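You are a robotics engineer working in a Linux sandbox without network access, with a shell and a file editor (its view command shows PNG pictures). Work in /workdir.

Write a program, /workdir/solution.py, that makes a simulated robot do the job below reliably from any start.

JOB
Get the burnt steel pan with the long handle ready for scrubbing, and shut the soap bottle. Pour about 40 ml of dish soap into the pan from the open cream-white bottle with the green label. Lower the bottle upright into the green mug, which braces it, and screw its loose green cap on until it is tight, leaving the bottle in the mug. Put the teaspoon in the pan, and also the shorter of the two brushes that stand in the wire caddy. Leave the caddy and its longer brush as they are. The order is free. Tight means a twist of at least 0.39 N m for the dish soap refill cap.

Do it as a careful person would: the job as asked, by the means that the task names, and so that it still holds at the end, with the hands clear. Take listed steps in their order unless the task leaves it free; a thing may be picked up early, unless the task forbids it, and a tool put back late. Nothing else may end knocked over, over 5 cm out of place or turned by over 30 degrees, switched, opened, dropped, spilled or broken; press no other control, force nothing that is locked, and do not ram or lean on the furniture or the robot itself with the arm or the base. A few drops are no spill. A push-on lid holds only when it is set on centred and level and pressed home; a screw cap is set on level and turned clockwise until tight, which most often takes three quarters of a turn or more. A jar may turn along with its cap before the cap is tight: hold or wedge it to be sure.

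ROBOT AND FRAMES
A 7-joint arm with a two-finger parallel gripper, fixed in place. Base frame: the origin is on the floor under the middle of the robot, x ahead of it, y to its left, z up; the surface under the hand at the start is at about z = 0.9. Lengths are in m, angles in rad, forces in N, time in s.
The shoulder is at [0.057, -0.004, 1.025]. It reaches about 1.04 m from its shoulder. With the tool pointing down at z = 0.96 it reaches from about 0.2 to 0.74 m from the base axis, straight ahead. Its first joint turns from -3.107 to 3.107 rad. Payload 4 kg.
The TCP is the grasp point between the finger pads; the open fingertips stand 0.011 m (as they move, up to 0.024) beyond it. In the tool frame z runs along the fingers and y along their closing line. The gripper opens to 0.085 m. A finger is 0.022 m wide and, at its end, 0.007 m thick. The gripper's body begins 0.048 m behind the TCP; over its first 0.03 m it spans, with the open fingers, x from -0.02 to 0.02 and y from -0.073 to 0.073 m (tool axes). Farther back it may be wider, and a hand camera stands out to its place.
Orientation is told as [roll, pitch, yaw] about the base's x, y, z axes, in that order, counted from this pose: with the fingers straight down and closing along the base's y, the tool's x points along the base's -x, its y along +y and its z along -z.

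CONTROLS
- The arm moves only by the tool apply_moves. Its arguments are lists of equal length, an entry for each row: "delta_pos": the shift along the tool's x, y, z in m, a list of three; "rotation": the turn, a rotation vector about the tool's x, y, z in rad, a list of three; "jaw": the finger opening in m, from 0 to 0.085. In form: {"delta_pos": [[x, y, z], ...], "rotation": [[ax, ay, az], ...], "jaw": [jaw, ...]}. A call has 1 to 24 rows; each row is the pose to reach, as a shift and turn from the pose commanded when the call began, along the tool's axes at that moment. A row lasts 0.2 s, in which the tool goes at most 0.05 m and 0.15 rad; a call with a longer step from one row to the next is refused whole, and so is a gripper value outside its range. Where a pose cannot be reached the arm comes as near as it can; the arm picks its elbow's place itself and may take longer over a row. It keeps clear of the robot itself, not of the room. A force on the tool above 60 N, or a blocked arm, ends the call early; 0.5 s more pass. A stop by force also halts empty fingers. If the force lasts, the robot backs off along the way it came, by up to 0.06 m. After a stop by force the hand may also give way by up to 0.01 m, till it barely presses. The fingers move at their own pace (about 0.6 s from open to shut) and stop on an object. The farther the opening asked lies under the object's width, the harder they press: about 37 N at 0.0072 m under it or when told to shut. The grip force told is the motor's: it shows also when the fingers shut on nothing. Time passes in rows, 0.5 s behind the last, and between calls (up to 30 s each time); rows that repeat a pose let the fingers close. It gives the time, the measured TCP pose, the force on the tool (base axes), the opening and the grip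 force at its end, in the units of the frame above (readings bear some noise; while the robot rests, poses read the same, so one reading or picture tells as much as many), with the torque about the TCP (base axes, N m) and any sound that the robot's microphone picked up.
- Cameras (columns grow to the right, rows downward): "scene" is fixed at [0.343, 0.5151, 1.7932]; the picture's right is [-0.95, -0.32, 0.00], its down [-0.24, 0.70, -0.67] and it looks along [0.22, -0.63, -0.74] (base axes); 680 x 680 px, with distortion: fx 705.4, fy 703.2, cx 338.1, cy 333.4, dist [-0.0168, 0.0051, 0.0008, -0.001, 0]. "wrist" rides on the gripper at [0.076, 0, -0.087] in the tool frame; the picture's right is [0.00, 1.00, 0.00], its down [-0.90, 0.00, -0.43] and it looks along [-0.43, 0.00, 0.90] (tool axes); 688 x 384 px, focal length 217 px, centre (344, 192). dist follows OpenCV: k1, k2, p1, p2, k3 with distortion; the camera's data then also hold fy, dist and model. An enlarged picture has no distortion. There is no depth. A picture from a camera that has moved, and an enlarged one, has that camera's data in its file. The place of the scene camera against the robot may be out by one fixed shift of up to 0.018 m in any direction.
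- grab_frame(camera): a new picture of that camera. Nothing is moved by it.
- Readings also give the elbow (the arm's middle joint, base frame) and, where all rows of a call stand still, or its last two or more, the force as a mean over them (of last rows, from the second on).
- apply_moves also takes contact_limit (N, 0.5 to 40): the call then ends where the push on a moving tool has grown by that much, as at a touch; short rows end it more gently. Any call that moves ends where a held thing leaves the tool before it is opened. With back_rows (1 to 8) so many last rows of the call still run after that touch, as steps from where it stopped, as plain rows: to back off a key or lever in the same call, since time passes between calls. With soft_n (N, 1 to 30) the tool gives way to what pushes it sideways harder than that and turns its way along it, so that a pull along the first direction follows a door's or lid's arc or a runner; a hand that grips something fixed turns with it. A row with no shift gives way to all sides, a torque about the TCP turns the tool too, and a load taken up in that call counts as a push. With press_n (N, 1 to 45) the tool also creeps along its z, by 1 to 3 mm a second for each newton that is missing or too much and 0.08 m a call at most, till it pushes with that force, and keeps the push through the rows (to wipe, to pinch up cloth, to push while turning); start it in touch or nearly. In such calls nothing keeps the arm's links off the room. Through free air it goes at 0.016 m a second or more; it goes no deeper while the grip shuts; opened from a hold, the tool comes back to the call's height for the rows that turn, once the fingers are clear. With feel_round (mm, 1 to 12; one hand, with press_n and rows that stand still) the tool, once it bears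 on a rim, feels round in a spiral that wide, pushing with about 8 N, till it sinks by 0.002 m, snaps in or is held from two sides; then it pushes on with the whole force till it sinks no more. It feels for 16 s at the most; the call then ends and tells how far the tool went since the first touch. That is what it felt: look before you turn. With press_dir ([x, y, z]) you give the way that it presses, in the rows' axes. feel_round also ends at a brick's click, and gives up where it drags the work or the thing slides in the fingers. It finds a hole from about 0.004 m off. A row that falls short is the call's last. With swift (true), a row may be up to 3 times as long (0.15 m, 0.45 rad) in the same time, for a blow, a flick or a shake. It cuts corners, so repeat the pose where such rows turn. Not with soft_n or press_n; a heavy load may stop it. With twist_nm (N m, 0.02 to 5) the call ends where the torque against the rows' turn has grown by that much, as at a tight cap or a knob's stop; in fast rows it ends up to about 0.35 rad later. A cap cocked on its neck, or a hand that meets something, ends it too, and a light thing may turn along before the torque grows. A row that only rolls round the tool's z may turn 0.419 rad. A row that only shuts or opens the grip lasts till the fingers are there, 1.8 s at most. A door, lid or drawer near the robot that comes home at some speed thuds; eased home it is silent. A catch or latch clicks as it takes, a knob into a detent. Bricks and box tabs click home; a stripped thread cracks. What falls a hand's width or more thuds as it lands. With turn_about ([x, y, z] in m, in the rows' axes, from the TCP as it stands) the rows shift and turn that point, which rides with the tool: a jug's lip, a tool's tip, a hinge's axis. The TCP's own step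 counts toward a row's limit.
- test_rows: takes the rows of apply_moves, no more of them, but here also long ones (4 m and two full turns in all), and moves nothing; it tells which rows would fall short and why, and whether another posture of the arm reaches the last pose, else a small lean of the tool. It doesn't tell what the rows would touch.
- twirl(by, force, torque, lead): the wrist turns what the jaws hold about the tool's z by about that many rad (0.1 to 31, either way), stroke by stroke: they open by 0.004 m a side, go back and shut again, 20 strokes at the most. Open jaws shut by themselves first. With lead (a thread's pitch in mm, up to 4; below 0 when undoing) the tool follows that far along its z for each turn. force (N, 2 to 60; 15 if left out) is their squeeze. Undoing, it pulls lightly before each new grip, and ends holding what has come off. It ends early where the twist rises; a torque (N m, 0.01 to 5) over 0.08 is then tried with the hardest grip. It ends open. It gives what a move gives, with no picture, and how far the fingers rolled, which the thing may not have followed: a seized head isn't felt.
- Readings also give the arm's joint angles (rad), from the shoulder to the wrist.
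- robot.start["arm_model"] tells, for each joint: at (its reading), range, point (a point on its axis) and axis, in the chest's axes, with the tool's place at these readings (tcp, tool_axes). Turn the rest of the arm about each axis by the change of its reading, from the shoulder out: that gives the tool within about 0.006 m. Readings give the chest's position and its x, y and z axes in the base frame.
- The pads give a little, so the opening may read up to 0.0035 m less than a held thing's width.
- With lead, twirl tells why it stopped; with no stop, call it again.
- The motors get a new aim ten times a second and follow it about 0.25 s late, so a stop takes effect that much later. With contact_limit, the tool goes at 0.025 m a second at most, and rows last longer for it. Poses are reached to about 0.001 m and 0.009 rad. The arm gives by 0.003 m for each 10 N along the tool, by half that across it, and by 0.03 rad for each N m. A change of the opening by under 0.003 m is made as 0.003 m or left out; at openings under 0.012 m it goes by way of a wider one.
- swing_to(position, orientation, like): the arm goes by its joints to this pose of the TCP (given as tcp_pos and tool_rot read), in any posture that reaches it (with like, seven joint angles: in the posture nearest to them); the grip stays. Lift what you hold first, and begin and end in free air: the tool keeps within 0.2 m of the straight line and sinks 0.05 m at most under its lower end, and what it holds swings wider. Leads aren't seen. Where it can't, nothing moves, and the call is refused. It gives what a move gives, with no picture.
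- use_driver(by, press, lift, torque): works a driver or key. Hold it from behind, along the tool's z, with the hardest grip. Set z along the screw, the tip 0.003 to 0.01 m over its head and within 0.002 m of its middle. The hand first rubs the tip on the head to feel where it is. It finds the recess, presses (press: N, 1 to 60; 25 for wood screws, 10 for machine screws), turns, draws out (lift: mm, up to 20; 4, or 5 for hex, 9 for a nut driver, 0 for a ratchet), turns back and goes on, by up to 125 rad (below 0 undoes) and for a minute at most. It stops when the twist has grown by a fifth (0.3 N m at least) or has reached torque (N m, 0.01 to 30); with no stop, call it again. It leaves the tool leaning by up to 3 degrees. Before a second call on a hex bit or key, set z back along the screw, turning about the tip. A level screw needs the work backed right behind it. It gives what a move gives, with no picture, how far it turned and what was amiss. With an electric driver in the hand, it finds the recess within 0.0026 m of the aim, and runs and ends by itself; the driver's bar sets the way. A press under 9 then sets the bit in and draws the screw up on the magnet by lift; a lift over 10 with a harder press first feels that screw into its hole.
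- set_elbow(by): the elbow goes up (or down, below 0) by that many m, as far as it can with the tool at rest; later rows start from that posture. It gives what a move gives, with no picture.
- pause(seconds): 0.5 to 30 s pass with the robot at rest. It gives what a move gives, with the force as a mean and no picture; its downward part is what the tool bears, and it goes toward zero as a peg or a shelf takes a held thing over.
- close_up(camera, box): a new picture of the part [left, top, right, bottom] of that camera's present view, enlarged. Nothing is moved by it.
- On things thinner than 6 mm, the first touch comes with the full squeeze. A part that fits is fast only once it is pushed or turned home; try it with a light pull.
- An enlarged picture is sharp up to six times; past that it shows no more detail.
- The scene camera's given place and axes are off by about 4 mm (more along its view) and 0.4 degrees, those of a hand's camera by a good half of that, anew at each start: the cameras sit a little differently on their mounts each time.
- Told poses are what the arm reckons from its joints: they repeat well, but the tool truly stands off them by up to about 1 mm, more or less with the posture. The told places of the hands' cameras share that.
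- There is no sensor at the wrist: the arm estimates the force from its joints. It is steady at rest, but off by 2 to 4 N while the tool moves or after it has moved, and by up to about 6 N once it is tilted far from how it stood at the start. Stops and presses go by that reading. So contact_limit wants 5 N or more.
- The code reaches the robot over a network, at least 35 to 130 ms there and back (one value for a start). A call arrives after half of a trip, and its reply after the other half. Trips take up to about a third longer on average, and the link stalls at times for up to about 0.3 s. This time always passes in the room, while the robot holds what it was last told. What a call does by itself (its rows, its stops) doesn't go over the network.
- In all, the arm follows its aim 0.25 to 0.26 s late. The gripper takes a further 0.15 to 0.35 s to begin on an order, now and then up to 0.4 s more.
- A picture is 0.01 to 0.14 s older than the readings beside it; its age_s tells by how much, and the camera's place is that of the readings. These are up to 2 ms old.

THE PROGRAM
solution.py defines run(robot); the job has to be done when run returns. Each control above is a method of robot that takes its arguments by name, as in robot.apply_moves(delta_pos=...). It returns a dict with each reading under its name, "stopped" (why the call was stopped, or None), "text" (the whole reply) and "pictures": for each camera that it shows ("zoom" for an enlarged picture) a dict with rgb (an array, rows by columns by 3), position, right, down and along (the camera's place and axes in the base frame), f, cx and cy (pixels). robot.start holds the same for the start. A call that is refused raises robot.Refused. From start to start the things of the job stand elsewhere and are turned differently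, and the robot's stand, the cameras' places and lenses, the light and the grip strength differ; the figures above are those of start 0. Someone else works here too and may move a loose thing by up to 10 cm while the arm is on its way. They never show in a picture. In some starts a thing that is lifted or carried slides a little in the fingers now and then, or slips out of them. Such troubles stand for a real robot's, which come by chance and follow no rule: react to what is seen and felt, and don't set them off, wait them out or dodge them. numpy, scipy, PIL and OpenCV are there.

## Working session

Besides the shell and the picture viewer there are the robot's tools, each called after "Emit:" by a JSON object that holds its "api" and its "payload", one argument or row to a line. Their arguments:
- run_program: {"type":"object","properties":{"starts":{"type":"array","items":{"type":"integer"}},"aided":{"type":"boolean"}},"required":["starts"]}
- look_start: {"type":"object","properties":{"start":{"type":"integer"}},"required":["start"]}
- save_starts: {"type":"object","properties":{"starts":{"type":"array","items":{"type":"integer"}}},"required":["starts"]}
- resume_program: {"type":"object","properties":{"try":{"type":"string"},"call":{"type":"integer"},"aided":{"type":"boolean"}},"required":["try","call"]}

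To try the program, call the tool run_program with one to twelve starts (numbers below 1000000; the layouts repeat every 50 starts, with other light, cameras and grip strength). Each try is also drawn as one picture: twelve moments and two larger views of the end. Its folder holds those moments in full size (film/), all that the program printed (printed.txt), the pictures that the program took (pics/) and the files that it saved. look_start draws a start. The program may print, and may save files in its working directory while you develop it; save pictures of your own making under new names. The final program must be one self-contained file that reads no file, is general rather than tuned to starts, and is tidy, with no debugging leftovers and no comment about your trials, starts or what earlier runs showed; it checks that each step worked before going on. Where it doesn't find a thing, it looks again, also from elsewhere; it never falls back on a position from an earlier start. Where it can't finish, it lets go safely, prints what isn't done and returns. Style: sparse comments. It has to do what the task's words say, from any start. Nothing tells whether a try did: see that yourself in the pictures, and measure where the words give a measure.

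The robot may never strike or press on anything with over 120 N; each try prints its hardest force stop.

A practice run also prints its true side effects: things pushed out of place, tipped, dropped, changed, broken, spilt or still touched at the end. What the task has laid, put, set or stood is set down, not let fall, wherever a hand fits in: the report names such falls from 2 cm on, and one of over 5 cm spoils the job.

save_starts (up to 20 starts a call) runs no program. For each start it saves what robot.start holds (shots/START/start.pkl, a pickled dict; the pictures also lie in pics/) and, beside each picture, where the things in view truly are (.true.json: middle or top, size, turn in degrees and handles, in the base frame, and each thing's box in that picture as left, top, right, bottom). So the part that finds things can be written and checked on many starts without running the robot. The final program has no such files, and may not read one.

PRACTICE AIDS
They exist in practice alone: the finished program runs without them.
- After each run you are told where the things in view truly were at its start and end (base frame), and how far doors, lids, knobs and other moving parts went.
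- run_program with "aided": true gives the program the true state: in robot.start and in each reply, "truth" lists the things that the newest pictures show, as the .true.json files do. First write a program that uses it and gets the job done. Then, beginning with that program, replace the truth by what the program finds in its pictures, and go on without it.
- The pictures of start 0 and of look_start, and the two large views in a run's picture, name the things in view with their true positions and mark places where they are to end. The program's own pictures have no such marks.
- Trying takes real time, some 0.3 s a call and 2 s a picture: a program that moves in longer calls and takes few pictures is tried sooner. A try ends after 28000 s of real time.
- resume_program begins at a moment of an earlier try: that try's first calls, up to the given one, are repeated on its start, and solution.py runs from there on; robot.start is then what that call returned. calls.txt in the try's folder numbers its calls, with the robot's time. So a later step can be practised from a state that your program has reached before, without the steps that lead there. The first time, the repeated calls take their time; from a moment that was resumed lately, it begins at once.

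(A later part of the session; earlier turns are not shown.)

```bash
cd /workdir/dev; cat src/a_base.py src/e_eyes.py
```

```text
"""Soap the pan, cap the bottle in the mug, and lay the teaspoon and the short brush in the pan."""
import contextlib
import itertools

import cv2
import numpy as np
from scipy import ndimage, optimize, signal
from scipy.spatial.transform import Rotation

UP = np.array([0.0, 0.0, 1.0])
DOWNWARD = np.diag([-1.0, 1.0, -1.0])
NOTHING = np.zeros((0, 4))
COUNTER = 0.9
OPEN, PALM = 0.085, 0.051

# Sizes of the things; heights count from each thing's foot.
BOTTLE_R, BOTTLE_H, SHOULDER_H, NECK_R, NECK_H, BOTTLE_WALL = 0.033, 0.19, 0.1335, 0.0145, 0.1715, 0.0012
MUG_R, MUG_H, MUG_FLOOR = 0.040, 0.094, 0.007
CAP_R, CAP_H, CAPPED_H, CAP_PITCH = 0.0183, 0.0175, 0.196, 0.004
PAN_R, PAN_H, PAN_FLOOR, PAN_FLOOR_R, PAN_REACH = 0.069, 0.068, 0.004, 0.063, 0.215
SPOON_L, BRUSH_L = 0.14, 0.164
BRUSH_R, BRUSH_GRIP_H, BRUSH_HEAD_H, LONG_HEAD_H = 0.0085, 0.101, 0.153, 0.21

# The soap runs at RUNNINESS times the cube of what stands over the lip (ml and s).
# Of the level's fall right after a dose, the share FILM is still on the bottle's wall.
DOSE, LEEWAY, FILM, RUNNINESS = 40.0, 3.5, 0.07, 1.5e-5
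BOTTLE_GRIP_H, BOTTLE_TILT, CARRY_H = 0.118, 0.9, 0.125
CAP_SLANT, STROKE, PRESS, TIGHT = 0.27, 2.8, 54.5, 0.39
NOTCHES = np.linspace(0, STROKE, 21)[1:]
JAWS = {"bottle": OPEN, "cap": 0.052, "spoon": 0.026, "brush": 0.038}
WIDTHS = {"bottle": 0.065, "cap": 0.036, "spoon": 0.0075, "brush": 0.016}


class Trouble(Exception):
    """A step did not work out."""


def unit(v):
    v = np.asarray(v, float)
    return v / np.linalg.norm(v, axis=-1, keepdims=True)


def heading(azimuth):
    return np.stack([np.cos(azimuth), np.sin(azimuth), np.zeros_like(azimuth)], -1)


def azimuth_of(v):
    return float(np.arctan2(v[1], v[0]))


def wrap(angle):
    return (angle + np.pi) % (2 * np.pi) - np.pi


def above(p, height=0.0):
    return np.array([p[0], p[1], COUNTER + height])


def apart(p, q):
    return float(np.hypot(p[0] - q[0], p[1] - q[1]))


def turn(rotvec):
    return cv2.Rodrigues(np.array(rotvec, float))[0]


def turn_of(R):
    return Rotation.from_matrix(R).as_rotvec()


def turn_between(a, b):
    axis = np.cross(a, b)
    return turn(axis * np.arctan2(np.linalg.norm(axis), a @ b) / (np.linalg.norm(axis) + 1e-12))


def tool_axes(azimuth, tilt=0.0, roll=0.0):
    """Fingers tilted from straight down toward the azimuth, with the camera on that side."""
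    return turn(azimuth * UP) @ turn([0, -tilt, 0]) @ DOWNWARD @ turn([0, 0, np.pi + roll])


def ring(count):
    return heading(np.arange(count) * 2 * np.pi / count)


def ramp(x, low, high):
    return np.clip((x - low) / (high - low), 0.0, 1.0)


def fingertip(jaw):
    """How far the fingertips stand beyond the TCP at this opening."""
    return float(np.interp(jaw, [0.0, 0.025, 0.045, 0.065, OPEN], [0.024, 0.024, 0.022, 0.018, 0.011]))


def beads(a, b, radius, count):
    """Spheres (x, y, z, radius) along a line."""
    return np.c_[np.linspace(a, b, count), np.full(count, radius)]


def hand_spheres(jaw):
    half = jaw / 2
    parts = [beads([0, 0, -0.10], [0, 0, -0.13], 0.039, 3), beads([0, 0, -0.16], [0, 0, -0.31], 0.047, 6),
             beads([0.066, -0.028, -0.155], [0.066, 0.028, -0.155], 0.026, 3),
             [[0.083, 0, -0.099, 0.028], [-0.052, 0, -0.092, 0.027]]]
    for side in (-1, 1):
        knuckle = side * (0.033 + 0.5 * half)
        parts += [beads([0, side * (half + 0.003), fingertip(jaw) - 0.011], [0, side * (half + 0.006), -0.015], 0.011, 3),
                  beads([0, side * (half + 0.012), -0.028], [0, knuckle, -0.048], 0.017, 3),
                  beads([0, knuckle, -0.066], [0, side * 0.012, -0.072], 0.022, 3)]
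    return np.vstack(parts)


class Kinematics:
    def __init__(self, start):
        model = start["arm_model"]
        origin, axes = np.array(start["chest position"]), np.array(start["chest axes"])
        self.at = np.array(model["at"])
        self.low, self.high = np.array(model["range"]).T
        self.points = np.array(model["point"]) @ axes + origin
        self.axes = unit(np.array(model["axis"]) @ axes)
        self.tcp = np.array(model["tcp"]) @ axes + origin
        self.tool = Rotation.from_matrix((np.array(model["tool_axes"]) @ axes).T).as_matrix()
        self.shoulder = np.array([*self.points[0, :2], self.points[1, 2]])
        self.upper, self.fore, self.hand = np.linalg.norm(np.diff([*self.points[1::2], self.tcp], axis=0), axis=1)

    def forward(self, q):
        """The TCP, the tool's axes, and a point and the axis of each joint."""
        R, shift = np.eye(3), np.zeros(3)
        points, axes = np.empty((7, 3)), np.empty((7, 3))
        for i in range(7):
            points[i], axes[i] = R @ self.points[i] + shift, R @ self.axes[i]
            R = R @ turn(self.axes[i] * (q[i] - self.at[i]))
            shift = points[i] - R @ self.points[i]
        return R @ self.tcp + shift, R @ self.tool, points, axes

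    def follow(self, q, p, R):
        """The posture that reaches the pose from a nearby one by the least joint steps, as rows do; or None."""
        for k in range(25):
            tcp, tool, points, axes = self.forward(q)
            error = np.r_[p - tcp, 0.3 * turn_of(R @ tool.T)]
            if k > 3 and np.linalg.norm(error) < 5e-4:
                return q
            J = np.vstack([np.cross(axes, tcp - points).T, 0.3 * axes.T])
            inverse = J.T @ np.linalg.inv(J @ J.T + 1e-3 * np.eye(6))
            ease = np.clip(self.low + 0.25 - q, 0, None) - np.clip(q - self.high + 0.25, 0, None)
            step = inverse @ error + (k < 3) * (np.eye(7) - inverse @ J) @ ease
            q = np.clip(q + step * min(1.0, 0.4 / (np.abs(step).max() + 1e-9)), self.low, self.high)
        return None

    def solve(self, p, R):
        """An elbow-up posture, with the wrist bent downward where its joints have room for that, or None."""
        wrist = p - self.hand * R[:, 2] - self.shoulder
        span = np.linalg.norm(wrist)
        bend = (span ** 2 - self.upper ** 2 - self.fore ** 2) / (2 * self.upper * self.fore)
        if not -0.9 < bend < 0.995:
            return None
        q = np.zeros(7)
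        q[0], q[3] = azimuth_of(wrist), np.arccos(bend)
        q[1] = np.arccos(wrist[2] / span) - np.arctan2(self.fore * np.sin(q[3]), self.upper + self.fore * bend)
        _, tool, _, axes = self.forward(q)
        basis = np.array([np.cross(axes[5], axes[4]), axes[5], axes[4]])
        M = basis @ R @ tool.T @ basis.T
        a, b, c = np.arctan2(M[1, 2], M[0, 2]), np.arccos(np.clip(M[2, 2], -1, 1)), np.arctan2(M[2, 1], -M[2, 0])
        c *= np.sign(axes[4] @ axes[6])
        found = [self.follow(np.r_[q[:4], seed], p, R) for seed in ([a, b, c], [wrap(a + np.pi), -b, wrap(c + np.pi)])]
        return max((q for q in found if q is not None), default=None,
                   key=lambda q: min((self.high - np.abs(q))[4::2].min(), 0.6) + 0.1 * (q[5] > 0))

    def margin(self, q):
        return float(min((q - self.low).min(), (self.high - q).min()))

    def radial(self, p):
        return azimuth_of(p - self.shoulder)


# For each thing: the height of its top, the camera's distance from that, and half the width of its close-up.
SIGHTS = {"bottle": (BOTTLE_H, 0.16, 0.05), "mug": (MUG_H, 0.23, 0.09), "cap": (CAP_H, 0.31, 0.06),
          "spoon": (0.005, 0.33, 0.11), "brush": (0.02, 0.32, 0.14), "pan": (PAN_H, 0.27, 0.13)}
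# Azimuth, reach, facing and tilt of the hand for pictures of the whole counter; the second round looks from elsewhere.
OUTLOOKS = (((-0.2, 0.25, -0.3, 0.55), (0.2, 0.36, -0.1, 0.85), (-0.75, 0.36, -0.3, 0.85), (-0.7, 0.42, -0.7, 0.15),
             (-1.1, 0.25, -1.0, 0.55)),
            ((-1.3, 0.4, -0.9, 0.5), (-0.75, 0.48, -0.4, 0.55), (-0.25, 0.42, -0.2, 0.5), (0.1, 0.3, -0.6, 0.4)))
SINK_OUTLOOKS = ((0.1, 0.36, 0.7, 1.1), (0.65, 0.36, 0.9, 1.1))


class Sighting:
    """A point that the hand's camera has measured, kept so that it can be worked out anew for a corrected camera."""

    def __init__(self, view, point):
        self.position, self.axes, self.local = view.told, view.told_axes, view.axes @ (point - view.position)

    def point(self, correction):
        return self.position + (correction[:3] + self.local @ turn(correction[3:])) @ self.axes


class Eyes:
    def __init__(self, robot, arm, world):
        self.robot, self.arm, self.world = robot, arm, world
        self.grey = {"scene": None, "wrist": None}
        self.correction = {"scene": np.zeros(6), "wrist": np.zeros(6)}
        self.lens = robot.start["pictures"]["wrist"]
        self.rims, self.planes, self.alarms, self.scenes = [], [], [], {}
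        scene = View(robot.start["pictures"]["scene"])
        self.ahead = arm.model.radial(scene.position + scene.axes[2] * (COUNTER - scene.position[2]) / scene.axes[2, 2])
        self.middle = above(arm.model.shoulder + 0.42 * heading(self.ahead - 0.3))

    def view(self, picture, camera, masked=True):
        arm, view = self.arm, View(picture, self.grey[camera], self.correction[camera])
        if camera == "scene":
            view.hide(arm.body(arm.p, arm.R, arm.q) + [0, 0, 0, 0.01])
        elif masked:
            view.hide(placed(arm.load + [0, 0, 0, 0.006], arm.p, arm.R),
                      [block @ arm.R.T + arm.p for block in hand_blocks(arm.width)])
        return view

    def frame(self, camera):
        return self.view(self.robot.grab_frame(camera=camera)["pictures"][camera], camera)

    def close_up(self, point, half, masked=True):
        right, down, along = EYE_AXES @ (self.arm.R.T @ (point - self.arm.p) - EYE)
        scale = self.lens["f"] / max(along, 0.02)
        size = np.array(self.lens["rgb"].shape[1::-1])
        half = min(half * scale, size[1] / 2)
        middle = np.clip([self.lens["cx"] + scale * right, self.lens["cy"] + scale * down], half, size - half)
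        box = np.r_[middle - half, middle + half].round().astype(int).tolist()
        return self.view(self.robot.close_up(camera="wrist", box=box)["pictures"]["zoom"], "wrist", masked)

    def sweep(self, outlooks):
        views = []
        for azimuth, reach, facing, tilt in outlooks:
            self.arm.travel(above(self.arm.model.shoulder + reach * heading(self.ahead + azimuth), 0.38),
                            tool_axes(self.ahead + facing, tilt))
            views.append(self.frame("wrist"))
        return views

    def past_bottle(self, view):
        foot = self.world.at.get("bottle")
        if foot is not None:
            view.hide(np.vstack([beads(foot + 0.03 * UP, foot + SHOULDER_H * UP, BOTTLE_R + 0.002, 6),
                                 [*(foot + 0.18 * UP), 0.024]]))
        return view

    def locate(self, name, views, centre=None, half=0.6, rejected=()):
        """Notes the likeliest place of a thing in wide pictures; False where it is not in them."""
        at = self.world.at
        taken = [(at[other], room) for other, room in (("bottle", 0.045), ("mug", 0.05), ("pan", 0.075))
                 if other in at and other != name and {name, other} != {"bottle", "mug"}]

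        def allowed(places):
            reach = np.hypot(*(places - self.arm.model.shoulder).T[:2])
            gaps = [np.hypot(*(places - place).T[:2]) > room for place, room in taken + [(place, 0.05) for place in rejected]]
            return np.all([reach > 0.12, reach < 0.95, *gaps], axis=0)

        if name != "bottle":
            views = [self.past_bottle(view) for view in views]
        found = search(name, views, self.middle if centre is None else centre, half, allowed)
        log("locate", name, found)
        if found:
            self.world.note(name, found[0], None if name == "cap" else found[1])
        return bool(found)

    def survey(self):
        """Finds the things and the way that the counter runs."""
        world, views = self.world, []
        names = ["bottle", "mug", "pan", "cap", "spoon"]
        for outlooks in OUTLOOKS:
            if names:
                views += self.sweep(outlooks)
                scene = self.frame("scene")
                names = [name for name in names if not self.locate(name, views + [scene] * (name == "mug"))]
        if "pan" in names:
            raise Trouble("the pan was not found")
        self.grey["wrist"] = np.mean([view.grey for view in views], axis=0)
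        if world.inward is None:
            self.spot_caddy(self.sweep(SINK_OUTLOOKS) + [scene])
            ways = heading(edge_direction(views, self.middle) + np.arange(4) * np.pi / 2)
            world.inward = ways[np.argmax(ways @ (world.at["pan"] + world.at["caddy"]))]
        self.calibrate()
        self.find("pan")
        self.align_scene(scene)
        world.spots = [world.at[name] for name in ("bottle", "mug", "cap", "spoon") if name in world.at]

    def from_afar(self, point, offset):
        options = []
        for reach, tilt, aside in itertools.product((0.36, 0.42), (1.1, 0.9), (0.0, -0.3, -0.55)):
            p = above(self.arm.model.shoulder + reach * heading(self.arm.model.radial(point) + offset), 0.36)
            options.append((reach - 0.25 * (tilt + aside), [(p, tool_axes(azimuth_of(point - p) + aside, tilt))], None))
        self.arm.travel(*self.arm.choose(options, nimble=False)[0][0])
        return self.close_up(point, 0.17)

    def spot_caddy(self, wide):
        """Tries the likely places of the brushes till enlarged pictures from two sides show the short one."""
        rejected = []
        while len(rejected) < 5 and self.locate("caddy", wide, rejected=rejected):
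            rejected.append(self.world.at["caddy"])
            head = above(rejected[-1], BRUSH_HEAD_H)
            with contextlib.suppress(Trouble):
                views = [self.from_afar(head, offset) for offset in (-0.15, -0.7)]
                if self.locate("caddy", views, head, 0.25) and self.stem(views) is not None:
                    return
        raise Trouble("the brushes were not found")

    def stem(self, views):
        """Measures the short brush in the caddy; gives its axis, or None."""
        head, score = peak(lambda places: agreed(tuft_score, views, places),
                           patch(above(self.world.at["caddy"], BRUSH_HEAD_H), 0.04, 0.004))
        log("tuft", round(score, 2))
        found = fit_stem(views, head) if score > 0.3 else None
        if found:
            self.world.at["caddy"] = above(found[0])
        return found and found[1]

    def standing_brush(self):
        """The axis of the short brush from two near pictures; None where it is not in the caddy."""
        world, views = self.world, []
        side = np.cross(UP, world.inward) @ world.along()
        for offset, back, height, tilt in ((0.5, 0.2, 0.25, 1.35), (0.0, 0.17, 0.18, 1.5)):
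            azimuth = azimuth_of(world.inward) + side * offset
            R = tool_axes(azimuth, tilt)
            self.arm.travel(above(world.at["caddy"], height) - back * heading(azimuth) - R @ EYE, R)
            views.append(self.close_up(above(world.at["caddy"], 0.15), 0.1))
        return self.stem(views)

    def calibrate(self):
        """Looks at the mug from three sides, which shows how the hand's camera sits on its mount."""
        for _ in range(3):
            self.find("mug")
            self.rims = []
            for offset, tilt in ((1.57, 0.1), (0, 0.7), (-1.57, 0.1)):
                self.hover("mug", offset, tilt)
                view = self.glance("mug")
                if self.measure("mug", view, 0.015):
                    self.rims.append(Sighting(view, above(self.world.at["mug"], MUG_H)))
            if len(self.rims) == 3:
                self.recalibrate()
                self.world.at["mug"] = above(np.mean([rim.point(self.correction["wrist"]) for rim in self.rims], axis=0))
                return
        raise Trouble("the mug could not be measured")

    def recalibrate(self, *planes):
        """Takes in sightings of points in known planes: (sighting, point of the plane, normal, tolerance)."""
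        self.planes += planes

        def misses(correction):
            rims = np.array([rim.point(correction)[:2] for rim in self.rims])
            return np.r_[(rims - rims.mean(0)).ravel() / 0.0004, correction / [0.002, 0.002, 0.003, 0.003, 0.003, 0.003],
                         [(seen.point(correction) - origin) @ normal / slack for seen, origin, normal, slack in self.planes]]

        self.correction["wrist"] = optimize.least_squares(misses, np.zeros(6), x_scale=0.001, loss="soft_l1", f_scale=2).x
        log("correction", (1000 * self.correction["wrist"]).round(1), misses(self.correction["wrist"]).round(1))

    def align_scene(self, scene):
        """Shifts the fixed camera so that it sees the things where the hand's camera does."""
        def agreement(shifts):
            moves = shifts @ scene.told_axes
            return np.nansum([score(scene, self.world.at[name] - moves) for name, score in
                              (("mug", mug_score), ("cap", cap_score), ("pan", pan_rim_score)) if name in self.world.at], 0)

        self.correction["scene"] = np.r_[peak(agreement, patch(0, 0.03, 0.002))[0], 0, 0, 0]

    def hover(self, name, side=0.0, lean=0.3):
        """Brings the camera over the thing, or as nearly so as the arm reaches and its load lets it see."""
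        top, distance, _ = SIGHTS[name]
        target = self.world.at[name] + top * UP
        radial = self.arm.model.radial(target)
        options = []
        for offset, tilt, slant, past in itertools.product((0, 0.5, -0.5, 1.1, -1.1), (0.3, 0.1, 0.5, 0.7, 0.9), (0, 0.3, 0.55),
                                                           (-0.6, 0.6) if len(self.arm.load) else (0,)):
            if 0 <= tilt - slant <= max(lean, 0.5):
                azimuth = radial + side + offset
                R = tool_axes(azimuth, tilt)
                eye = target + distance * (UP - np.tan(slant) * heading(azimuth) + past * R[:, 1])
                options.append((0.1 * abs(offset) + 0.2 * abs(tilt - slant - lean) + 0.5 * slant, [(eye - R @ EYE, R)], None))
        self.arm.travel(*self.arm.choose(options, enough=0.02, nimble=False)[0][0])

    def glance(self, name):
        top, _, half = SIGHTS[name]
        return self.close_up(self.world.at[name] + top * UP, half)

    def measure(self, name, view, slack):
        """Notes where a close picture shows the thing; True where that is within the slack of where it was."""
        world = self.world
        before = world.at[name]
        found = FITS[name](view, above(before, MUG_FLOOR * (name == "bottle" and world.braced())), world.facing.get(name))
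        log("measure", name, found)
        if found:
            world.note(name, *found)
        return bool(found) and apart(before, found[0]) < slack

    def check(self, name, slack):
        return self.measure(name, self.glance(name), slack)

    def confirm(self, name):
        """Measures the thing from above; False where it is not there."""
        for _ in range(3):
            before = self.world.at[name]
            try:
                self.hover(name)
            except Trouble:
                return False
            if self.check(name, 0.02):
                if name in ("pan", "mug"):
                    self.scenes[name] = self.past_bottle(self.frame("scene"))
                return True
            if self.world.at[name] is before:
                break
        return False

    def find(self, name):
        """Looks for the thing where it was, then round about, then over the whole counter."""
        at, rejected, views = self.world.at, [], []
        known = dict(at), dict(self.world.facing)
        if name in at:
            if self.confirm(name):
                return
            self.arm.wait(2.0)
            if self.locate(name, [self.frame("wrist")], at[name], 0.15) and self.confirm(name):
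                return
        for outlooks in OUTLOOKS:
            views += self.sweep(outlooks)
            for _ in range(3):
                if not self.locate(name, views, rejected=rejected):
                    break
                if self.confirm(name):
                    return
                rejected.append(at[name])
        self.world.at, self.world.facing = known
        raise Trouble(f"the {name} was not found")

    def moved(self, name):
        """Whether the fixed camera shows that the pan or the mug stands elsewhere than when it was last found."""
        top, _, half = SIGHTS[name]
        place = self.world.at[name]
        shift = displacement(self.scenes[name], self.frame("scene"), place + top / 2 * UP, 0.7 * half)
        # The same shift from the same place is an alarm that a look from above has since disproved.
        if not shift.any() or any(apart(place, old) < 0.005 and apart(shift, by) < 0.02 for old, by in self.alarms):
            return False
        self.alarms.append((place, shift))
        self.world.at[name] = place + shift
        return True

    def held_mouth(self, guess):
        """The mouth of the bottle in the tool's axes, and the picture of it."""
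        p, R = self.arm.p, self.arm.R
        for half in (0.006, 0.018):
            view = self.close_up(p + R @ guess, NECK_R + half, masked=False)
            mouth = near_mouth(view, p + R @ guess, UP, half)
            if mouth is not None:
                p, R = view.hand()
                return R.T @ (mouth - p), view
        raise Trouble("the bottle is not seen in the hand")

    def gripped_mouth(self):
        """As held_mouth for the standing bottle, whose known height and centring also correct the camera."""
        mouth = self.world.at["bottle"] + BOTTLE_H * UP
        seen, view = self.held_mouth(self.arm.R.T @ (mouth - self.arm.p))
        p, R = view.hand()
        sighting = Sighting(view, p + R @ seen)
        if not self.planes:
            self.recalibrate((sighting, mouth, UP, 0.0007), (sighting, p, R[:, 1], 0.0005))
        view.correct(self.correction["wrist"])
        return R.T @ (sighting.point(self.correction["wrist"]) - p), view

    def bottle_in_mug(self):
        """Whether the mug's green wall shows round the lower half of the bottle, from here or from farther off."""
        foot = self.world.at["bottle"]
        for outlooks in [[]] + [[outlook] for outlook in OUTLOOKS[0]]:
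            for view in self.sweep(outlooks) + [self.frame("scene")]:
                near = heading(azimuth_of(view.position - foot) + np.linspace(-0.6, 0.6, 7))
                wall = above(foot) + (MUG_R - 0.003) * near[:, None] + np.linspace(0.012, 0.045, 6)[:, None] * UP
                share = average(ramp(green(*view.sample(wall.reshape(-1, 3))), 0.06, 0.15))
                log("in mug", np.round(share, 2))
                if share > 0.55:
                    return True
        return False

    def cap_opening(self):
        """The way that the loose cap's opening faces."""
        place, facing = self.world.at["cap"], self.world.facing["cap"]
        middle, axis = above(place, CAP_H / 2), UP
        if facing is not None:
            middle, options = above(place, CAP_R), []
            for end, aside, tilt in itertools.product((0, np.pi), (0, 0.4, -0.4), (0.7, 1.0)):
                R, axis = tool_axes(facing + end + aside, tilt), -heading(facing + end)
                eye = middle - 0.15 * heading(facing + end + aside) + 0.2 * UP
                options.append((0.5 * abs(aside), [(eye - R @ EYE, R)], axis))
                R = tool_axes(facing + end + aside + np.pi, tilt - 1.0)
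                options.append((0.5 * abs(aside), [(eye - R @ EYE, R)], axis))
            (pose,), axis = self.arm.choose(options, nimble=False)
            self.arm.travel(*pose)
        hollowness = cap_hollowness(self.close_up(middle, 0.05), middle + CAP_H / 2 * axis, axis)
        say("hollow", round(hollowness, 2), facing)
        return axis if hollowness > 0.65 else -axis

    def held_cap(self, under):
        """The middle of the held cap's opening in the tool's axes, found by shifting it at its height."""
        p, R = self.arm.p, self.arm.R
        foot, way = p + R @ under, unit(np.cross(R[:, 1], UP))
        view = self.close_up(foot + CAP_H / 2 * UP, 0.035, masked=False)
        view.hide(NOTHING, [block @ R.T + p for block in hand_blocks(self.arm.width)])
        ways = np.array([way, R[:, 1], unit(foot + CAP_H / 2 * UP - view.position)])
        shift, share = fit_outline([view], lambda x, _: cap_outline(view, foot + x @ ways, foot),
                                   [0, 0, 0], [0.01, 0.002, 0.002], (0.008, 0.004, 0.002, 0.001))
        log("held cap", (1000 * shift).round(2), round(share, 2))
        if share < 0.4:
            raise Trouble("the cap does not sit level in the hand")
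        return under + shift[0] * R.T @ way

    def cap_on_bottle(self):
        """Measures the bottle by the cap on it; False where none is there."""
        found = fit_capped(self.glance("bottle"), self.world.at["bottle"])
        if found:
            self.world.note("bottle", *found)
        return bool(found)

    def pan_floor(self):
        """The floor of the pan as seen from above."""
        self.find("pan")
        return counter_map(self.glance("pan"), above(self.world.at["pan"], PAN_FLOOR), 0.06, 0.001)
```

```bash
cd /workdir/dev; cat src/f_plan.py; grep -n -i "brush\|stem\|caddy" ../runs/051_start591/log.txt | tail -40; ls ../runs/051_start591
```

```text
class Hold:
    """Where the mouth of the held bottle is and how its axis runs, in the tool's axes."""

    SQUARE = tool_axes(0.0, BOTTLE_TILT).T @ UP

    def __init__(self, seen, axis):
        self.seen, self.mouth, self.axis = seen, seen * [1, 0, 1], unit(axis * [1, 0, 1])
        self.foot = self.mouth - BOTTLE_H * self.axis

    def steady(self, seen):
        return np.linalg.norm(seen - self.seen) < 0.001

    def slid(self, seen, bumped):
        """The hold after the bottle has turned about the pads, or has slid in them and swung as it sank."""
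        sunk = (self.seen - seen) @ self.axis
        across = (seen - self.seen + sunk * self.axis) * [1, 0, 1]
        swung = np.clip(0.5 * sunk / (np.linalg.norm(across) + 1e-6), 0, 1)
        lever = BOTTLE_H - BOTTLE_GRIP_H if bumped or self.steady(seen) else BOTTLE_H / (1 + swung)
        return Hold(seen, lever * self.axis + across)

    def spheres(self):
        edge = self.foot + 0.006 * self.axis + (BOTTLE_R - 0.006) * ring(8) @ turn_between(UP, self.axis).T
        return np.vstack([beads(self.foot + BOTTLE_R * self.axis, self.foot + SHOULDER_H * self.axis, BOTTLE_R, 6),
                          beads(self.mouth - 0.035 * self.axis, self.mouth - 0.01 * self.axis, 0.018, 2),
                          np.c_[edge, np.full(8, 0.007)]])

    def upright(self, foot, azimuth):
        R = tool_axes(azimuth, BOTTLE_TILT) @ turn_between(self.axis, self.SQUARE)
        return foot - R @ self.foot, R

    def tipped(self, spot, azimuth, side, angle):
        """The bottle rolled to one side, with its lip as near to the spot as the pan's rim lets it come."""
        level = self.upright(spot, azimuth)[1]
        R = turn(-side * angle * heading(azimuth)) @ level
        body = min(BOTTLE_H * np.cos(angle), (0.075 + 0.0185 * np.cos(angle)) / np.tan(angle + 1e-6))
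        height = max(spot[2] - COUNTER, PAN_H + 0.02 + 0.0185 * np.sin(angle) + body + 0.03 * np.cos(angle))
        lip = self.mouth + side * NECK_R * level.T @ heading(azimuth + np.pi / 2)
        return above(spot, height) - R @ lip, R


class Planner:
    """Picks the poses of each grasp and placement for things where they were last seen."""

    def __init__(self, arm, world):
        self.arm, self.world, self.radial = arm, world, arm.model.radial

    def bottle_grasp(self):
        foot = self.world.at["bottle"]
        grasp = foot + BOTTLE_GRIP_H * UP
        options = []
        for offset in np.arange(-2.0, 2.01, 0.2):
            azimuth = self.radial(foot) + offset
            R = tool_axes(azimuth, BOTTLE_TILT)
            ready = grasp - 0.08 * heading(azimuth) + 0.02 * UP
            q = self.arm.model.solve(ready, R)
            if q is not None:
                options.append((0.1 * abs(abs(offset) - 0.7) + 0.6 * (q[5] < 0),
                                [(ready, R), (grasp, R), (above(grasp, BOTTLE_GRIP_H + CARRY_H), R)], None))
        return self.arm.choose(options, skip=("bottle", "mug") if self.world.braced() else ("bottle",), jaw=OPEN)[0][:2]

    def carries(self, hold, goal, azimuth):
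        """Ways to carry the upright bottle to above the goal, turning sooner or later on the way."""
        start, facing = self.arm.p + self.arm.R @ hold.foot, azimuth_of(self.arm.R[:, 2])
        first, last = wrap(facing - self.radial(start)), wrap(azimuth - self.radial(goal))
        for gone, turned in ((0.5, 0.5), (0.15, 0.65), (0.9, 0.15)):
            half = above(start + gone * (goal - start), CARRY_H)
            yield [hold.upright(half, self.radial(half) + first + turned * (last - first)),
                   hold.upright(above(goal, CARRY_H), azimuth)]

    def pour(self, hold, steepest):
        """The way to the pan, and the lip's spot, the azimuth and the side to pour with."""
        pan = self.world.at["pan"]
        now = wrap(azimuth_of(self.arm.R[:, 2]) - self.radial(self.arm.p))
        options = []
        for offset, side, shy in itertools.product(np.arange(-1.2, 1.21, 0.2), (-1, 1), (0.0, 0.5, 1.0)):
            azimuth = self.radial(pan) + offset
            spot = (above(pan, 0.155 + 0.045 * shy) - 0.02 * shy * heading(azimuth)
                    - side * (0.012 + 0.014 * shy) * heading(azimuth + np.pi / 2))
            roll = [hold.tipped(spot, azimuth, side, angle) for angle in np.linspace(0, steepest, 13)]
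            if self.arm.room(roll[::-4], ("bottle",))[0] > 0.003:
                options += [(0.05 * abs(offset - now) + 0.01 * k + 0.25 * shy, way + roll, (spot, azimuth, side))
                            for k, way in enumerate(self.carries(hold, spot, azimuth))]
        poses, label = self.arm.choose(options, skip=("bottle",), onward=True, enough=0.022)
        return poses[:2], label

    def stand(self, hold, place, skip):
        """The way to above the place where the bottle is to stand, and the azimuth there."""
        options = []
        for offset in np.arange(-2.1, 2.11, 0.3):
            azimuth = self.radial(place) + offset
            p, R = hold.upright(place, azimuth)
            down = [(p, R), (p - 0.08 * R[:, 2], R)]
            options += [(0.1 * abs(abs(offset) - 1.3) + 0.01 * k, way + down, azimuth)
                        for k, way in enumerate(self.carries(hold, place, azimuth))]
        poses, azimuth = self.arm.choose(options, skip, onward=True)
        return poses[:2], azimuth

    def cap_grasp(self):
        cap = self.world.at["cap"]
        options = []
        for offset in np.arange(-2.4, 2.41, 0.3):
            for tilt in (0.0, 0.2, -0.2, 0.4, -0.4, 0.6):
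                R = tool_axes(self.radial(cap) + offset, tilt)
                grasp = cap + (0.0105 + 0.005 * abs(tilt)) * UP - (0.0165 - 0.008 * abs(tilt)) * R[:, 2]
                options.append((0.03 * abs(offset) + 0.8 * abs(tilt), [(grasp - 0.06 * R[:, 2], R), (grasp, R)], None))
        return self.arm.choose(options, skip=("cap", "counter"), jaw=JAWS["cap"], enough=0.02)[0]

    def cap_turn(self, opening):
        """A grasp of the fallen cap, and the pose in which it rests a quarter turn nearer to lying on its opening."""
        cap, flat = self.world.at["cap"], opening[2] > 0.5

        def resting(R, opening):
            middle = above(cap, CAP_R * np.hypot(*opening[:2]) + CAP_H / 2 * abs(opening[2]))
            return middle + (0.004 if flat else -0.004) * opening - 0.0175 * R[:, 2], R

        options = []
        for azimuth in azimuth_of(opening) + np.arange(0, 2 * np.pi, np.pi / 6 if flat else np.pi):
            for first, last in ((0.9, -0.67), (-0.67, 0.9), (0.55, -0.67), (-0.35, 0.9)):
                (p, R), after = resting(tool_axes(azimuth, first), opening), tool_axes(azimuth, last)
                turned = after @ R.T @ opening
                if turned[2] < (0.05 if flat else -0.9):
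                    ready = p - 0.04 * R[:, 2] + 0.03 * UP
                    options.append((1.57 - abs(first - last), [(ready, R), (p, R)], resting(after, turned)))
        return self.arm.choose(options, skip=("cap", "counter"), jaw=JAWS["cap"], enough=0.02)

    def free_spot(self, radius):
        """The clearest of the places on the counter where the things stood at first, or between them."""
        spots = [(a + b) / 2 for a, b in itertools.combinations_with_replacement(self.world.spots, 2)]
        return max(spots, key=lambda spot: min(self.world.clearance(np.array([[*spot, radius]]), ("counter",)), 0.06)
                   - 0.1 * abs(apart(spot, self.arm.model.shoulder) - 0.45)
                   - 0.2 * min(apart(spot, a) for a in self.world.spots))

    def set_down(self, rest, spot, jaw):
        """Poses that bring the hand down over the spot, as high and as tilted as in the pose of rest."""
        p = np.r_[spot[:2], rest[0][2]]
        turns = [turn(angle * UP) @ rest[1] for angle in np.arange(0, 2 * np.pi, 0.35)]
        options = [(0.1 * np.linalg.norm(turn_of(R.T @ self.arm.R)), [(p + 0.06 * UP, R), (p, R)], None) for R in turns]
        return self.arm.choose(options, skip=("counter",), jaw=jaw, enough=0.02)[0]

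    def over_neck(self, level, point, slant, jaw):
        """The tool's axes from which a point of the tool can be turned clockwise on the bottle's mouth."""
        mouth = self.world.at["bottle"] + BOTTLE_H * UP
        options = []
        for offset in np.arange(-3.0, 3.01, 0.3):
            start = self.radial(mouth) + offset - azimuth_of(level[:, 0])
            turns = [turn(UP * (start - angle)) @ level for angle in np.linspace(0, STROKE, 6)]
            cocked = turns[0] @ turn([0, -slant, 0])
            poses = [(mouth + 0.055 * UP - turns[0] @ point, turns[0])] + [(mouth - R @ point, R) for R in [cocked] + turns]
            options.append((0.1 * abs(offset - STROKE / 2), poses, turns[0]))
        return self.arm.choose(options, skip=("bottle",), jaw=jaw)[1]

    def rod_grasp(self, name):
        """Across the middle of a lying rod, by preference with the camera toward the end that is to be up."""
        point, way, jaw = self.world.at[name], self.world.facing[name] + np.pi * (name == "spoon"), JAWS[name]
        options = []
        for flip, tilt, lean in itertools.product((0.0, np.pi), (0.0, 0.2, -0.2, 0.4), (0.0, 0.2, -0.2)):
            R = turn(lean * heading(way)) @ tool_axes(way + flip, tilt)
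            lift = 0.0015 + 0.011 * abs(np.sin(tilt)) + (0.007 + jaw / 2) * abs(np.sin(lean))
            grasp = above(point, lift) + 0.01 * heading(way + flip) - fingertip(0.0) * R[:, 2]
            options.append(((0.08 if name == "spoon" else 0.25) * flip + 0.8 * abs(tilt) + 0.2 * (tilt < 0) + 3.0 * abs(lean),
                            [(grasp - 0.07 * R[:, 2], R), (grasp, R)], None))
        return self.arm.choose(options, skip=(name, "counter"), jaw=jaw, enough=0.02)[0]

    def lay(self, end, along, slope, aside, jaw):
        """Poses that stand a held rod's end on the pan's floor, with the rod sloping up toward the far rim."""
        pan = self.world.at["pan"]
        options = []
        for offset in np.arange(-0.9, 0.91, 0.15):
            azimuth = self.radial(pan) + offset
            for steeper, share in ((0.0, 1.0), (0.1, 1.0), (0.0, 0.5), (0.2, 1.0), (0.2, 0.3), (0.35, 0.5), (0.55, 0.5)):
                spot = above(pan, PAN_FLOOR) - 0.047 * heading(azimuth - np.arcsin(share * aside / 0.047))
                for lean in (0.0, 0.3):
                    over, R = (tool_axes(azimuth, slope + steeper + more) @ turn_between(along, np.eye(3)[0])
                               for more in (lean, 0))
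                    options.append((0.15 * abs(offset) + 2.0 * steeper + 0.6 * (1 - share) + 0.2 * lean,
                                    [(spot + 0.09 * UP - over @ end, over), (spot - R @ end, R)], None))
        return self.arm.choose(options, skip=("counter",), jaw=jaw, enough=0.015)[0]
40:23 49.8 apply_moves survey/spot_caddy/from_afar/travel/move p[0.4133, 0.067, 1.2599] w0.0853 F[3.7, 1.5, -1.7]   
41:24 0.0 close_up survey/spot_caddy/from_afar/close_up pNone w0.0000 FNone   
42:25 52.5 apply_moves survey/spot_caddy/from_afar/travel/move p[0.3966, -0.1299, 1.2603] w0.0853 F[1.9, 0.4, 0.7]   
43:26 53.4 set_elbow survey/spot_caddy/from_afar/travel/lift_elbow p[0.3965, -0.1298, 1.2603] w0.0853 F[1.8, 0.5, 0.7]  out of reach, approached as far as the arm can: row 1 
44:27 0.0 close_up survey/spot_caddy/from_afar/close_up pNone w0.0000 FNone   
45:  locate caddy (array([0.83401852, 0.2601462 , 0.9       ]), np.float64(0.0), np.float64(0.6278549315499785))
47:  stem 0.87
373:  STEP brush 239
374:240 0.0 close_up brush/stowed:brush/pan_floor/find:pan/confirm:pan/check:pan/glance:pan/close_up pNone w0.0000 FNone   
377:241 0.0 grab_frame brush/stowed:brush/pan_floor/find:pan/confirm:pan/frame pNone w0.0000 FNone   
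378:242 0.0 close_up brush/stowed:brush/pan_floor/glance:pan/close_up pNone w0.0000 FNone   
379:243 394.5 apply_moves brush/standing_brush/travel/move p[0.7104, 0.1657, 1.0551] w0.0853 F[-0.4, 0.7, 0.3]   
380:244 396.9 set_elbow brush/standing_brush/travel/lift_elbow p[0.7107, 0.1658, 1.0559] w0.0853 F[1.1, 2.3, -0.7]  out of reach, approached as far as the arm can: row 1 
381:245 0.0 close_up brush/standing_brush/close_up pNone w0.0000 FNone   
382:246 400.6 apply_moves brush/standing_brush/travel/move p[0.7367, 0.2283, 1.1399] w0.0853 F[1.7, 3.3, -1.4]   
383:247 401.9 set_elbow brush/standing_brush/travel/lift_elbow p[0.7367, 0.228, 1.1403] w0.0853 F[1.9, 3.4, -1.8]  out of reach, approached as far as the arm can: row 1 
384:248 404.2 apply_moves brush/standing_brush/travel/move p[0.7359, 0.2302, 0.9989] w0.0853 F[2.1, 1.4, -1.5]   
385:249 0.0 close_up brush/standing_brush/close_up pNone w0.0000 FNone   
387:  stem 0.92
388:250 406.0 apply_moves brush/draw_brush/grip p[0.7359, 0.23, 0.999] w0.0384 F[2.3, 1.5, -1.5]   
389:251 407.5 apply_moves brush/draw_brush/move p[0.7536, 0.2283, 1.0022] w0.0384 F[1.3, 1.6, -2.1]   
390:252 410.6 apply_moves brush/draw_brush/feel/go p[0.8133, 0.2277, 1.0036] w0.0389 F[-1.3, 2.6, 1.9]   brush[0.812, 0.24, 0.996] y125 t24 wire[0.857, 0.183, 0.958] y-91 t1 long[0.865, 0.249, 1.02] y137 t23
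391:253 411.9 apply_moves brush/draw_brush/grip p[0.8136, 0.228, 1.0032] w0.0252 F[2.1, 4.2, 1.9]   brush[0.816, 0.235, 0.991] y90 t33 wire[0.859, 0.177, 0.958] y-91 t1 long[0.868, 0.243, 1.02] y137 t23
392:254 413.7 apply_moves brush/draw_brush/clasp:brush/grip p[0.8136, 0.225, 1.0034] w0.0164 F[0.6, 3.2, 2.6]   brush[0.818, 0.234, 0.996] y88 t29 wire[0.859, 0.179, 0.958] y-92 t1 long[0.868, 0.245, 1.02] y136 t23
393:255 418.5 apply_moves brush/draw_brush/lift p[0.7846, 0.2365, 1.0877] w0.0164 F[-1.3, 4.1, -2.9]   brush[0.79, 0.246, 1.081] y88 t31 long[0.882, 0.255, 1.02] y81 t23 wire[0.863, 0.185, 0.958] y-91 t1
394:256 420.3 apply_moves brush/draw_brush/move p[0.6844, 0.2367, 1.1071] w0.0164 F[2.4, 1.0, -1.9]   brush[0.689, 0.246, 1.101] y88 t31
395:257 423.9 apply_moves brush/lay/travel/move p[0.8443, -0.1508, 1.1402] w0.0164 F[1.4, 4.6, -1.5]   brush[0.85, -0.143, 1.129] y75 t7
396:258 425.5 set_elbow brush/lay/travel/lift_elbow p[0.8443, -0.1523, 1.1403] w0.0164 F[1.6, 0.8, -1.8]  out of reach, approached as far as the arm can: row 1 brush[0.85, -0.144, 1.129] y75 t7
397:259 427.0 apply_moves brush/lay/travel/move p[0.8443, -0.1509, 1.0752] w0.0164 F[0.5, 1.1, -0.8]   brush[0.849, -0.142, 1.064] y76 t8
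398:260 0.0 grab_frame brush/lay/moved:pan/frame pNone w0.0000 FNone   brush[0.849, -0.143, 1.064] y76 t8
400:261 431.9 apply_moves brush/lay/feel/go p[0.8674, -0.1549, 1.0002] w0.0164 F[1.8, 1.8, 0.1]   brush[0.871, -0.147, 0.988] y76 t24
401:262 433.2 apply_moves brush/lay/feel/go p[0.8672, -0.155, 0.9955] w0.0164 F[1.0, -0.1, 0.1] stopped in row 3: the force on the tool changed by as much as was aske  brush[0.87, -0.147, 0.984] y76 t24
403:263 0.0 grab_frame brush/lay/moved:pan/frame pNone w0.0000 FNone   
405:264 434.7 apply_moves brush/lay/release/grip p[0.8671, -0.1551, 0.9953] w0.0380 F[1.7, 0.1, -0.8]   pan[0.874, -0.236, 0.949] y-71 t0 brush[0.863, -0.155, 0.963] y98 t56
406:265 436.1 apply_moves brush/lay/release/withdraw/go p[0.8295, -0.1468, 1.0653] w0.0380 F[0.9, 2.3, -0.5]   spoon[0.865, -0.191, 0.948] y153 t42 brush[0.865, -0.164, 0.957] y120 t64
407:266 437.8 apply_moves brush/stowed:brush/grip p[0.8297, -0.147, 1.0658] w0.0848 F[1.6, 2.7, -0.8]   
408:267 440.1 apply_moves brush/stowed:brush/pan_floor/find:pan/confirm:pan/hover:pan/travel/move p[0.7546, -0.1421, 1.1252] w0.0848 F[1.5, 0.8, 0.0]   
409:268 0.0 close_up brush/stowed:brush/pan_floor/find:pan/confirm:pan/check:pan/glance:pan/close_up pNone w0.0000 FNone   
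412:269 0.0 grab_frame brush/stowed:brush/pan_floor/find:pan/confirm:pan/frame pNone w0.0000 FNone   
413:270 0.0 close_up brush/stowed:brush/pan_floor/glance:pan/close_up pNone w0.0000 FNone   
calls.txt
film
film.png
log.txt
moves.pkl
pics
printed.txt
shots.pkl
snap.pkl
solution.py
```

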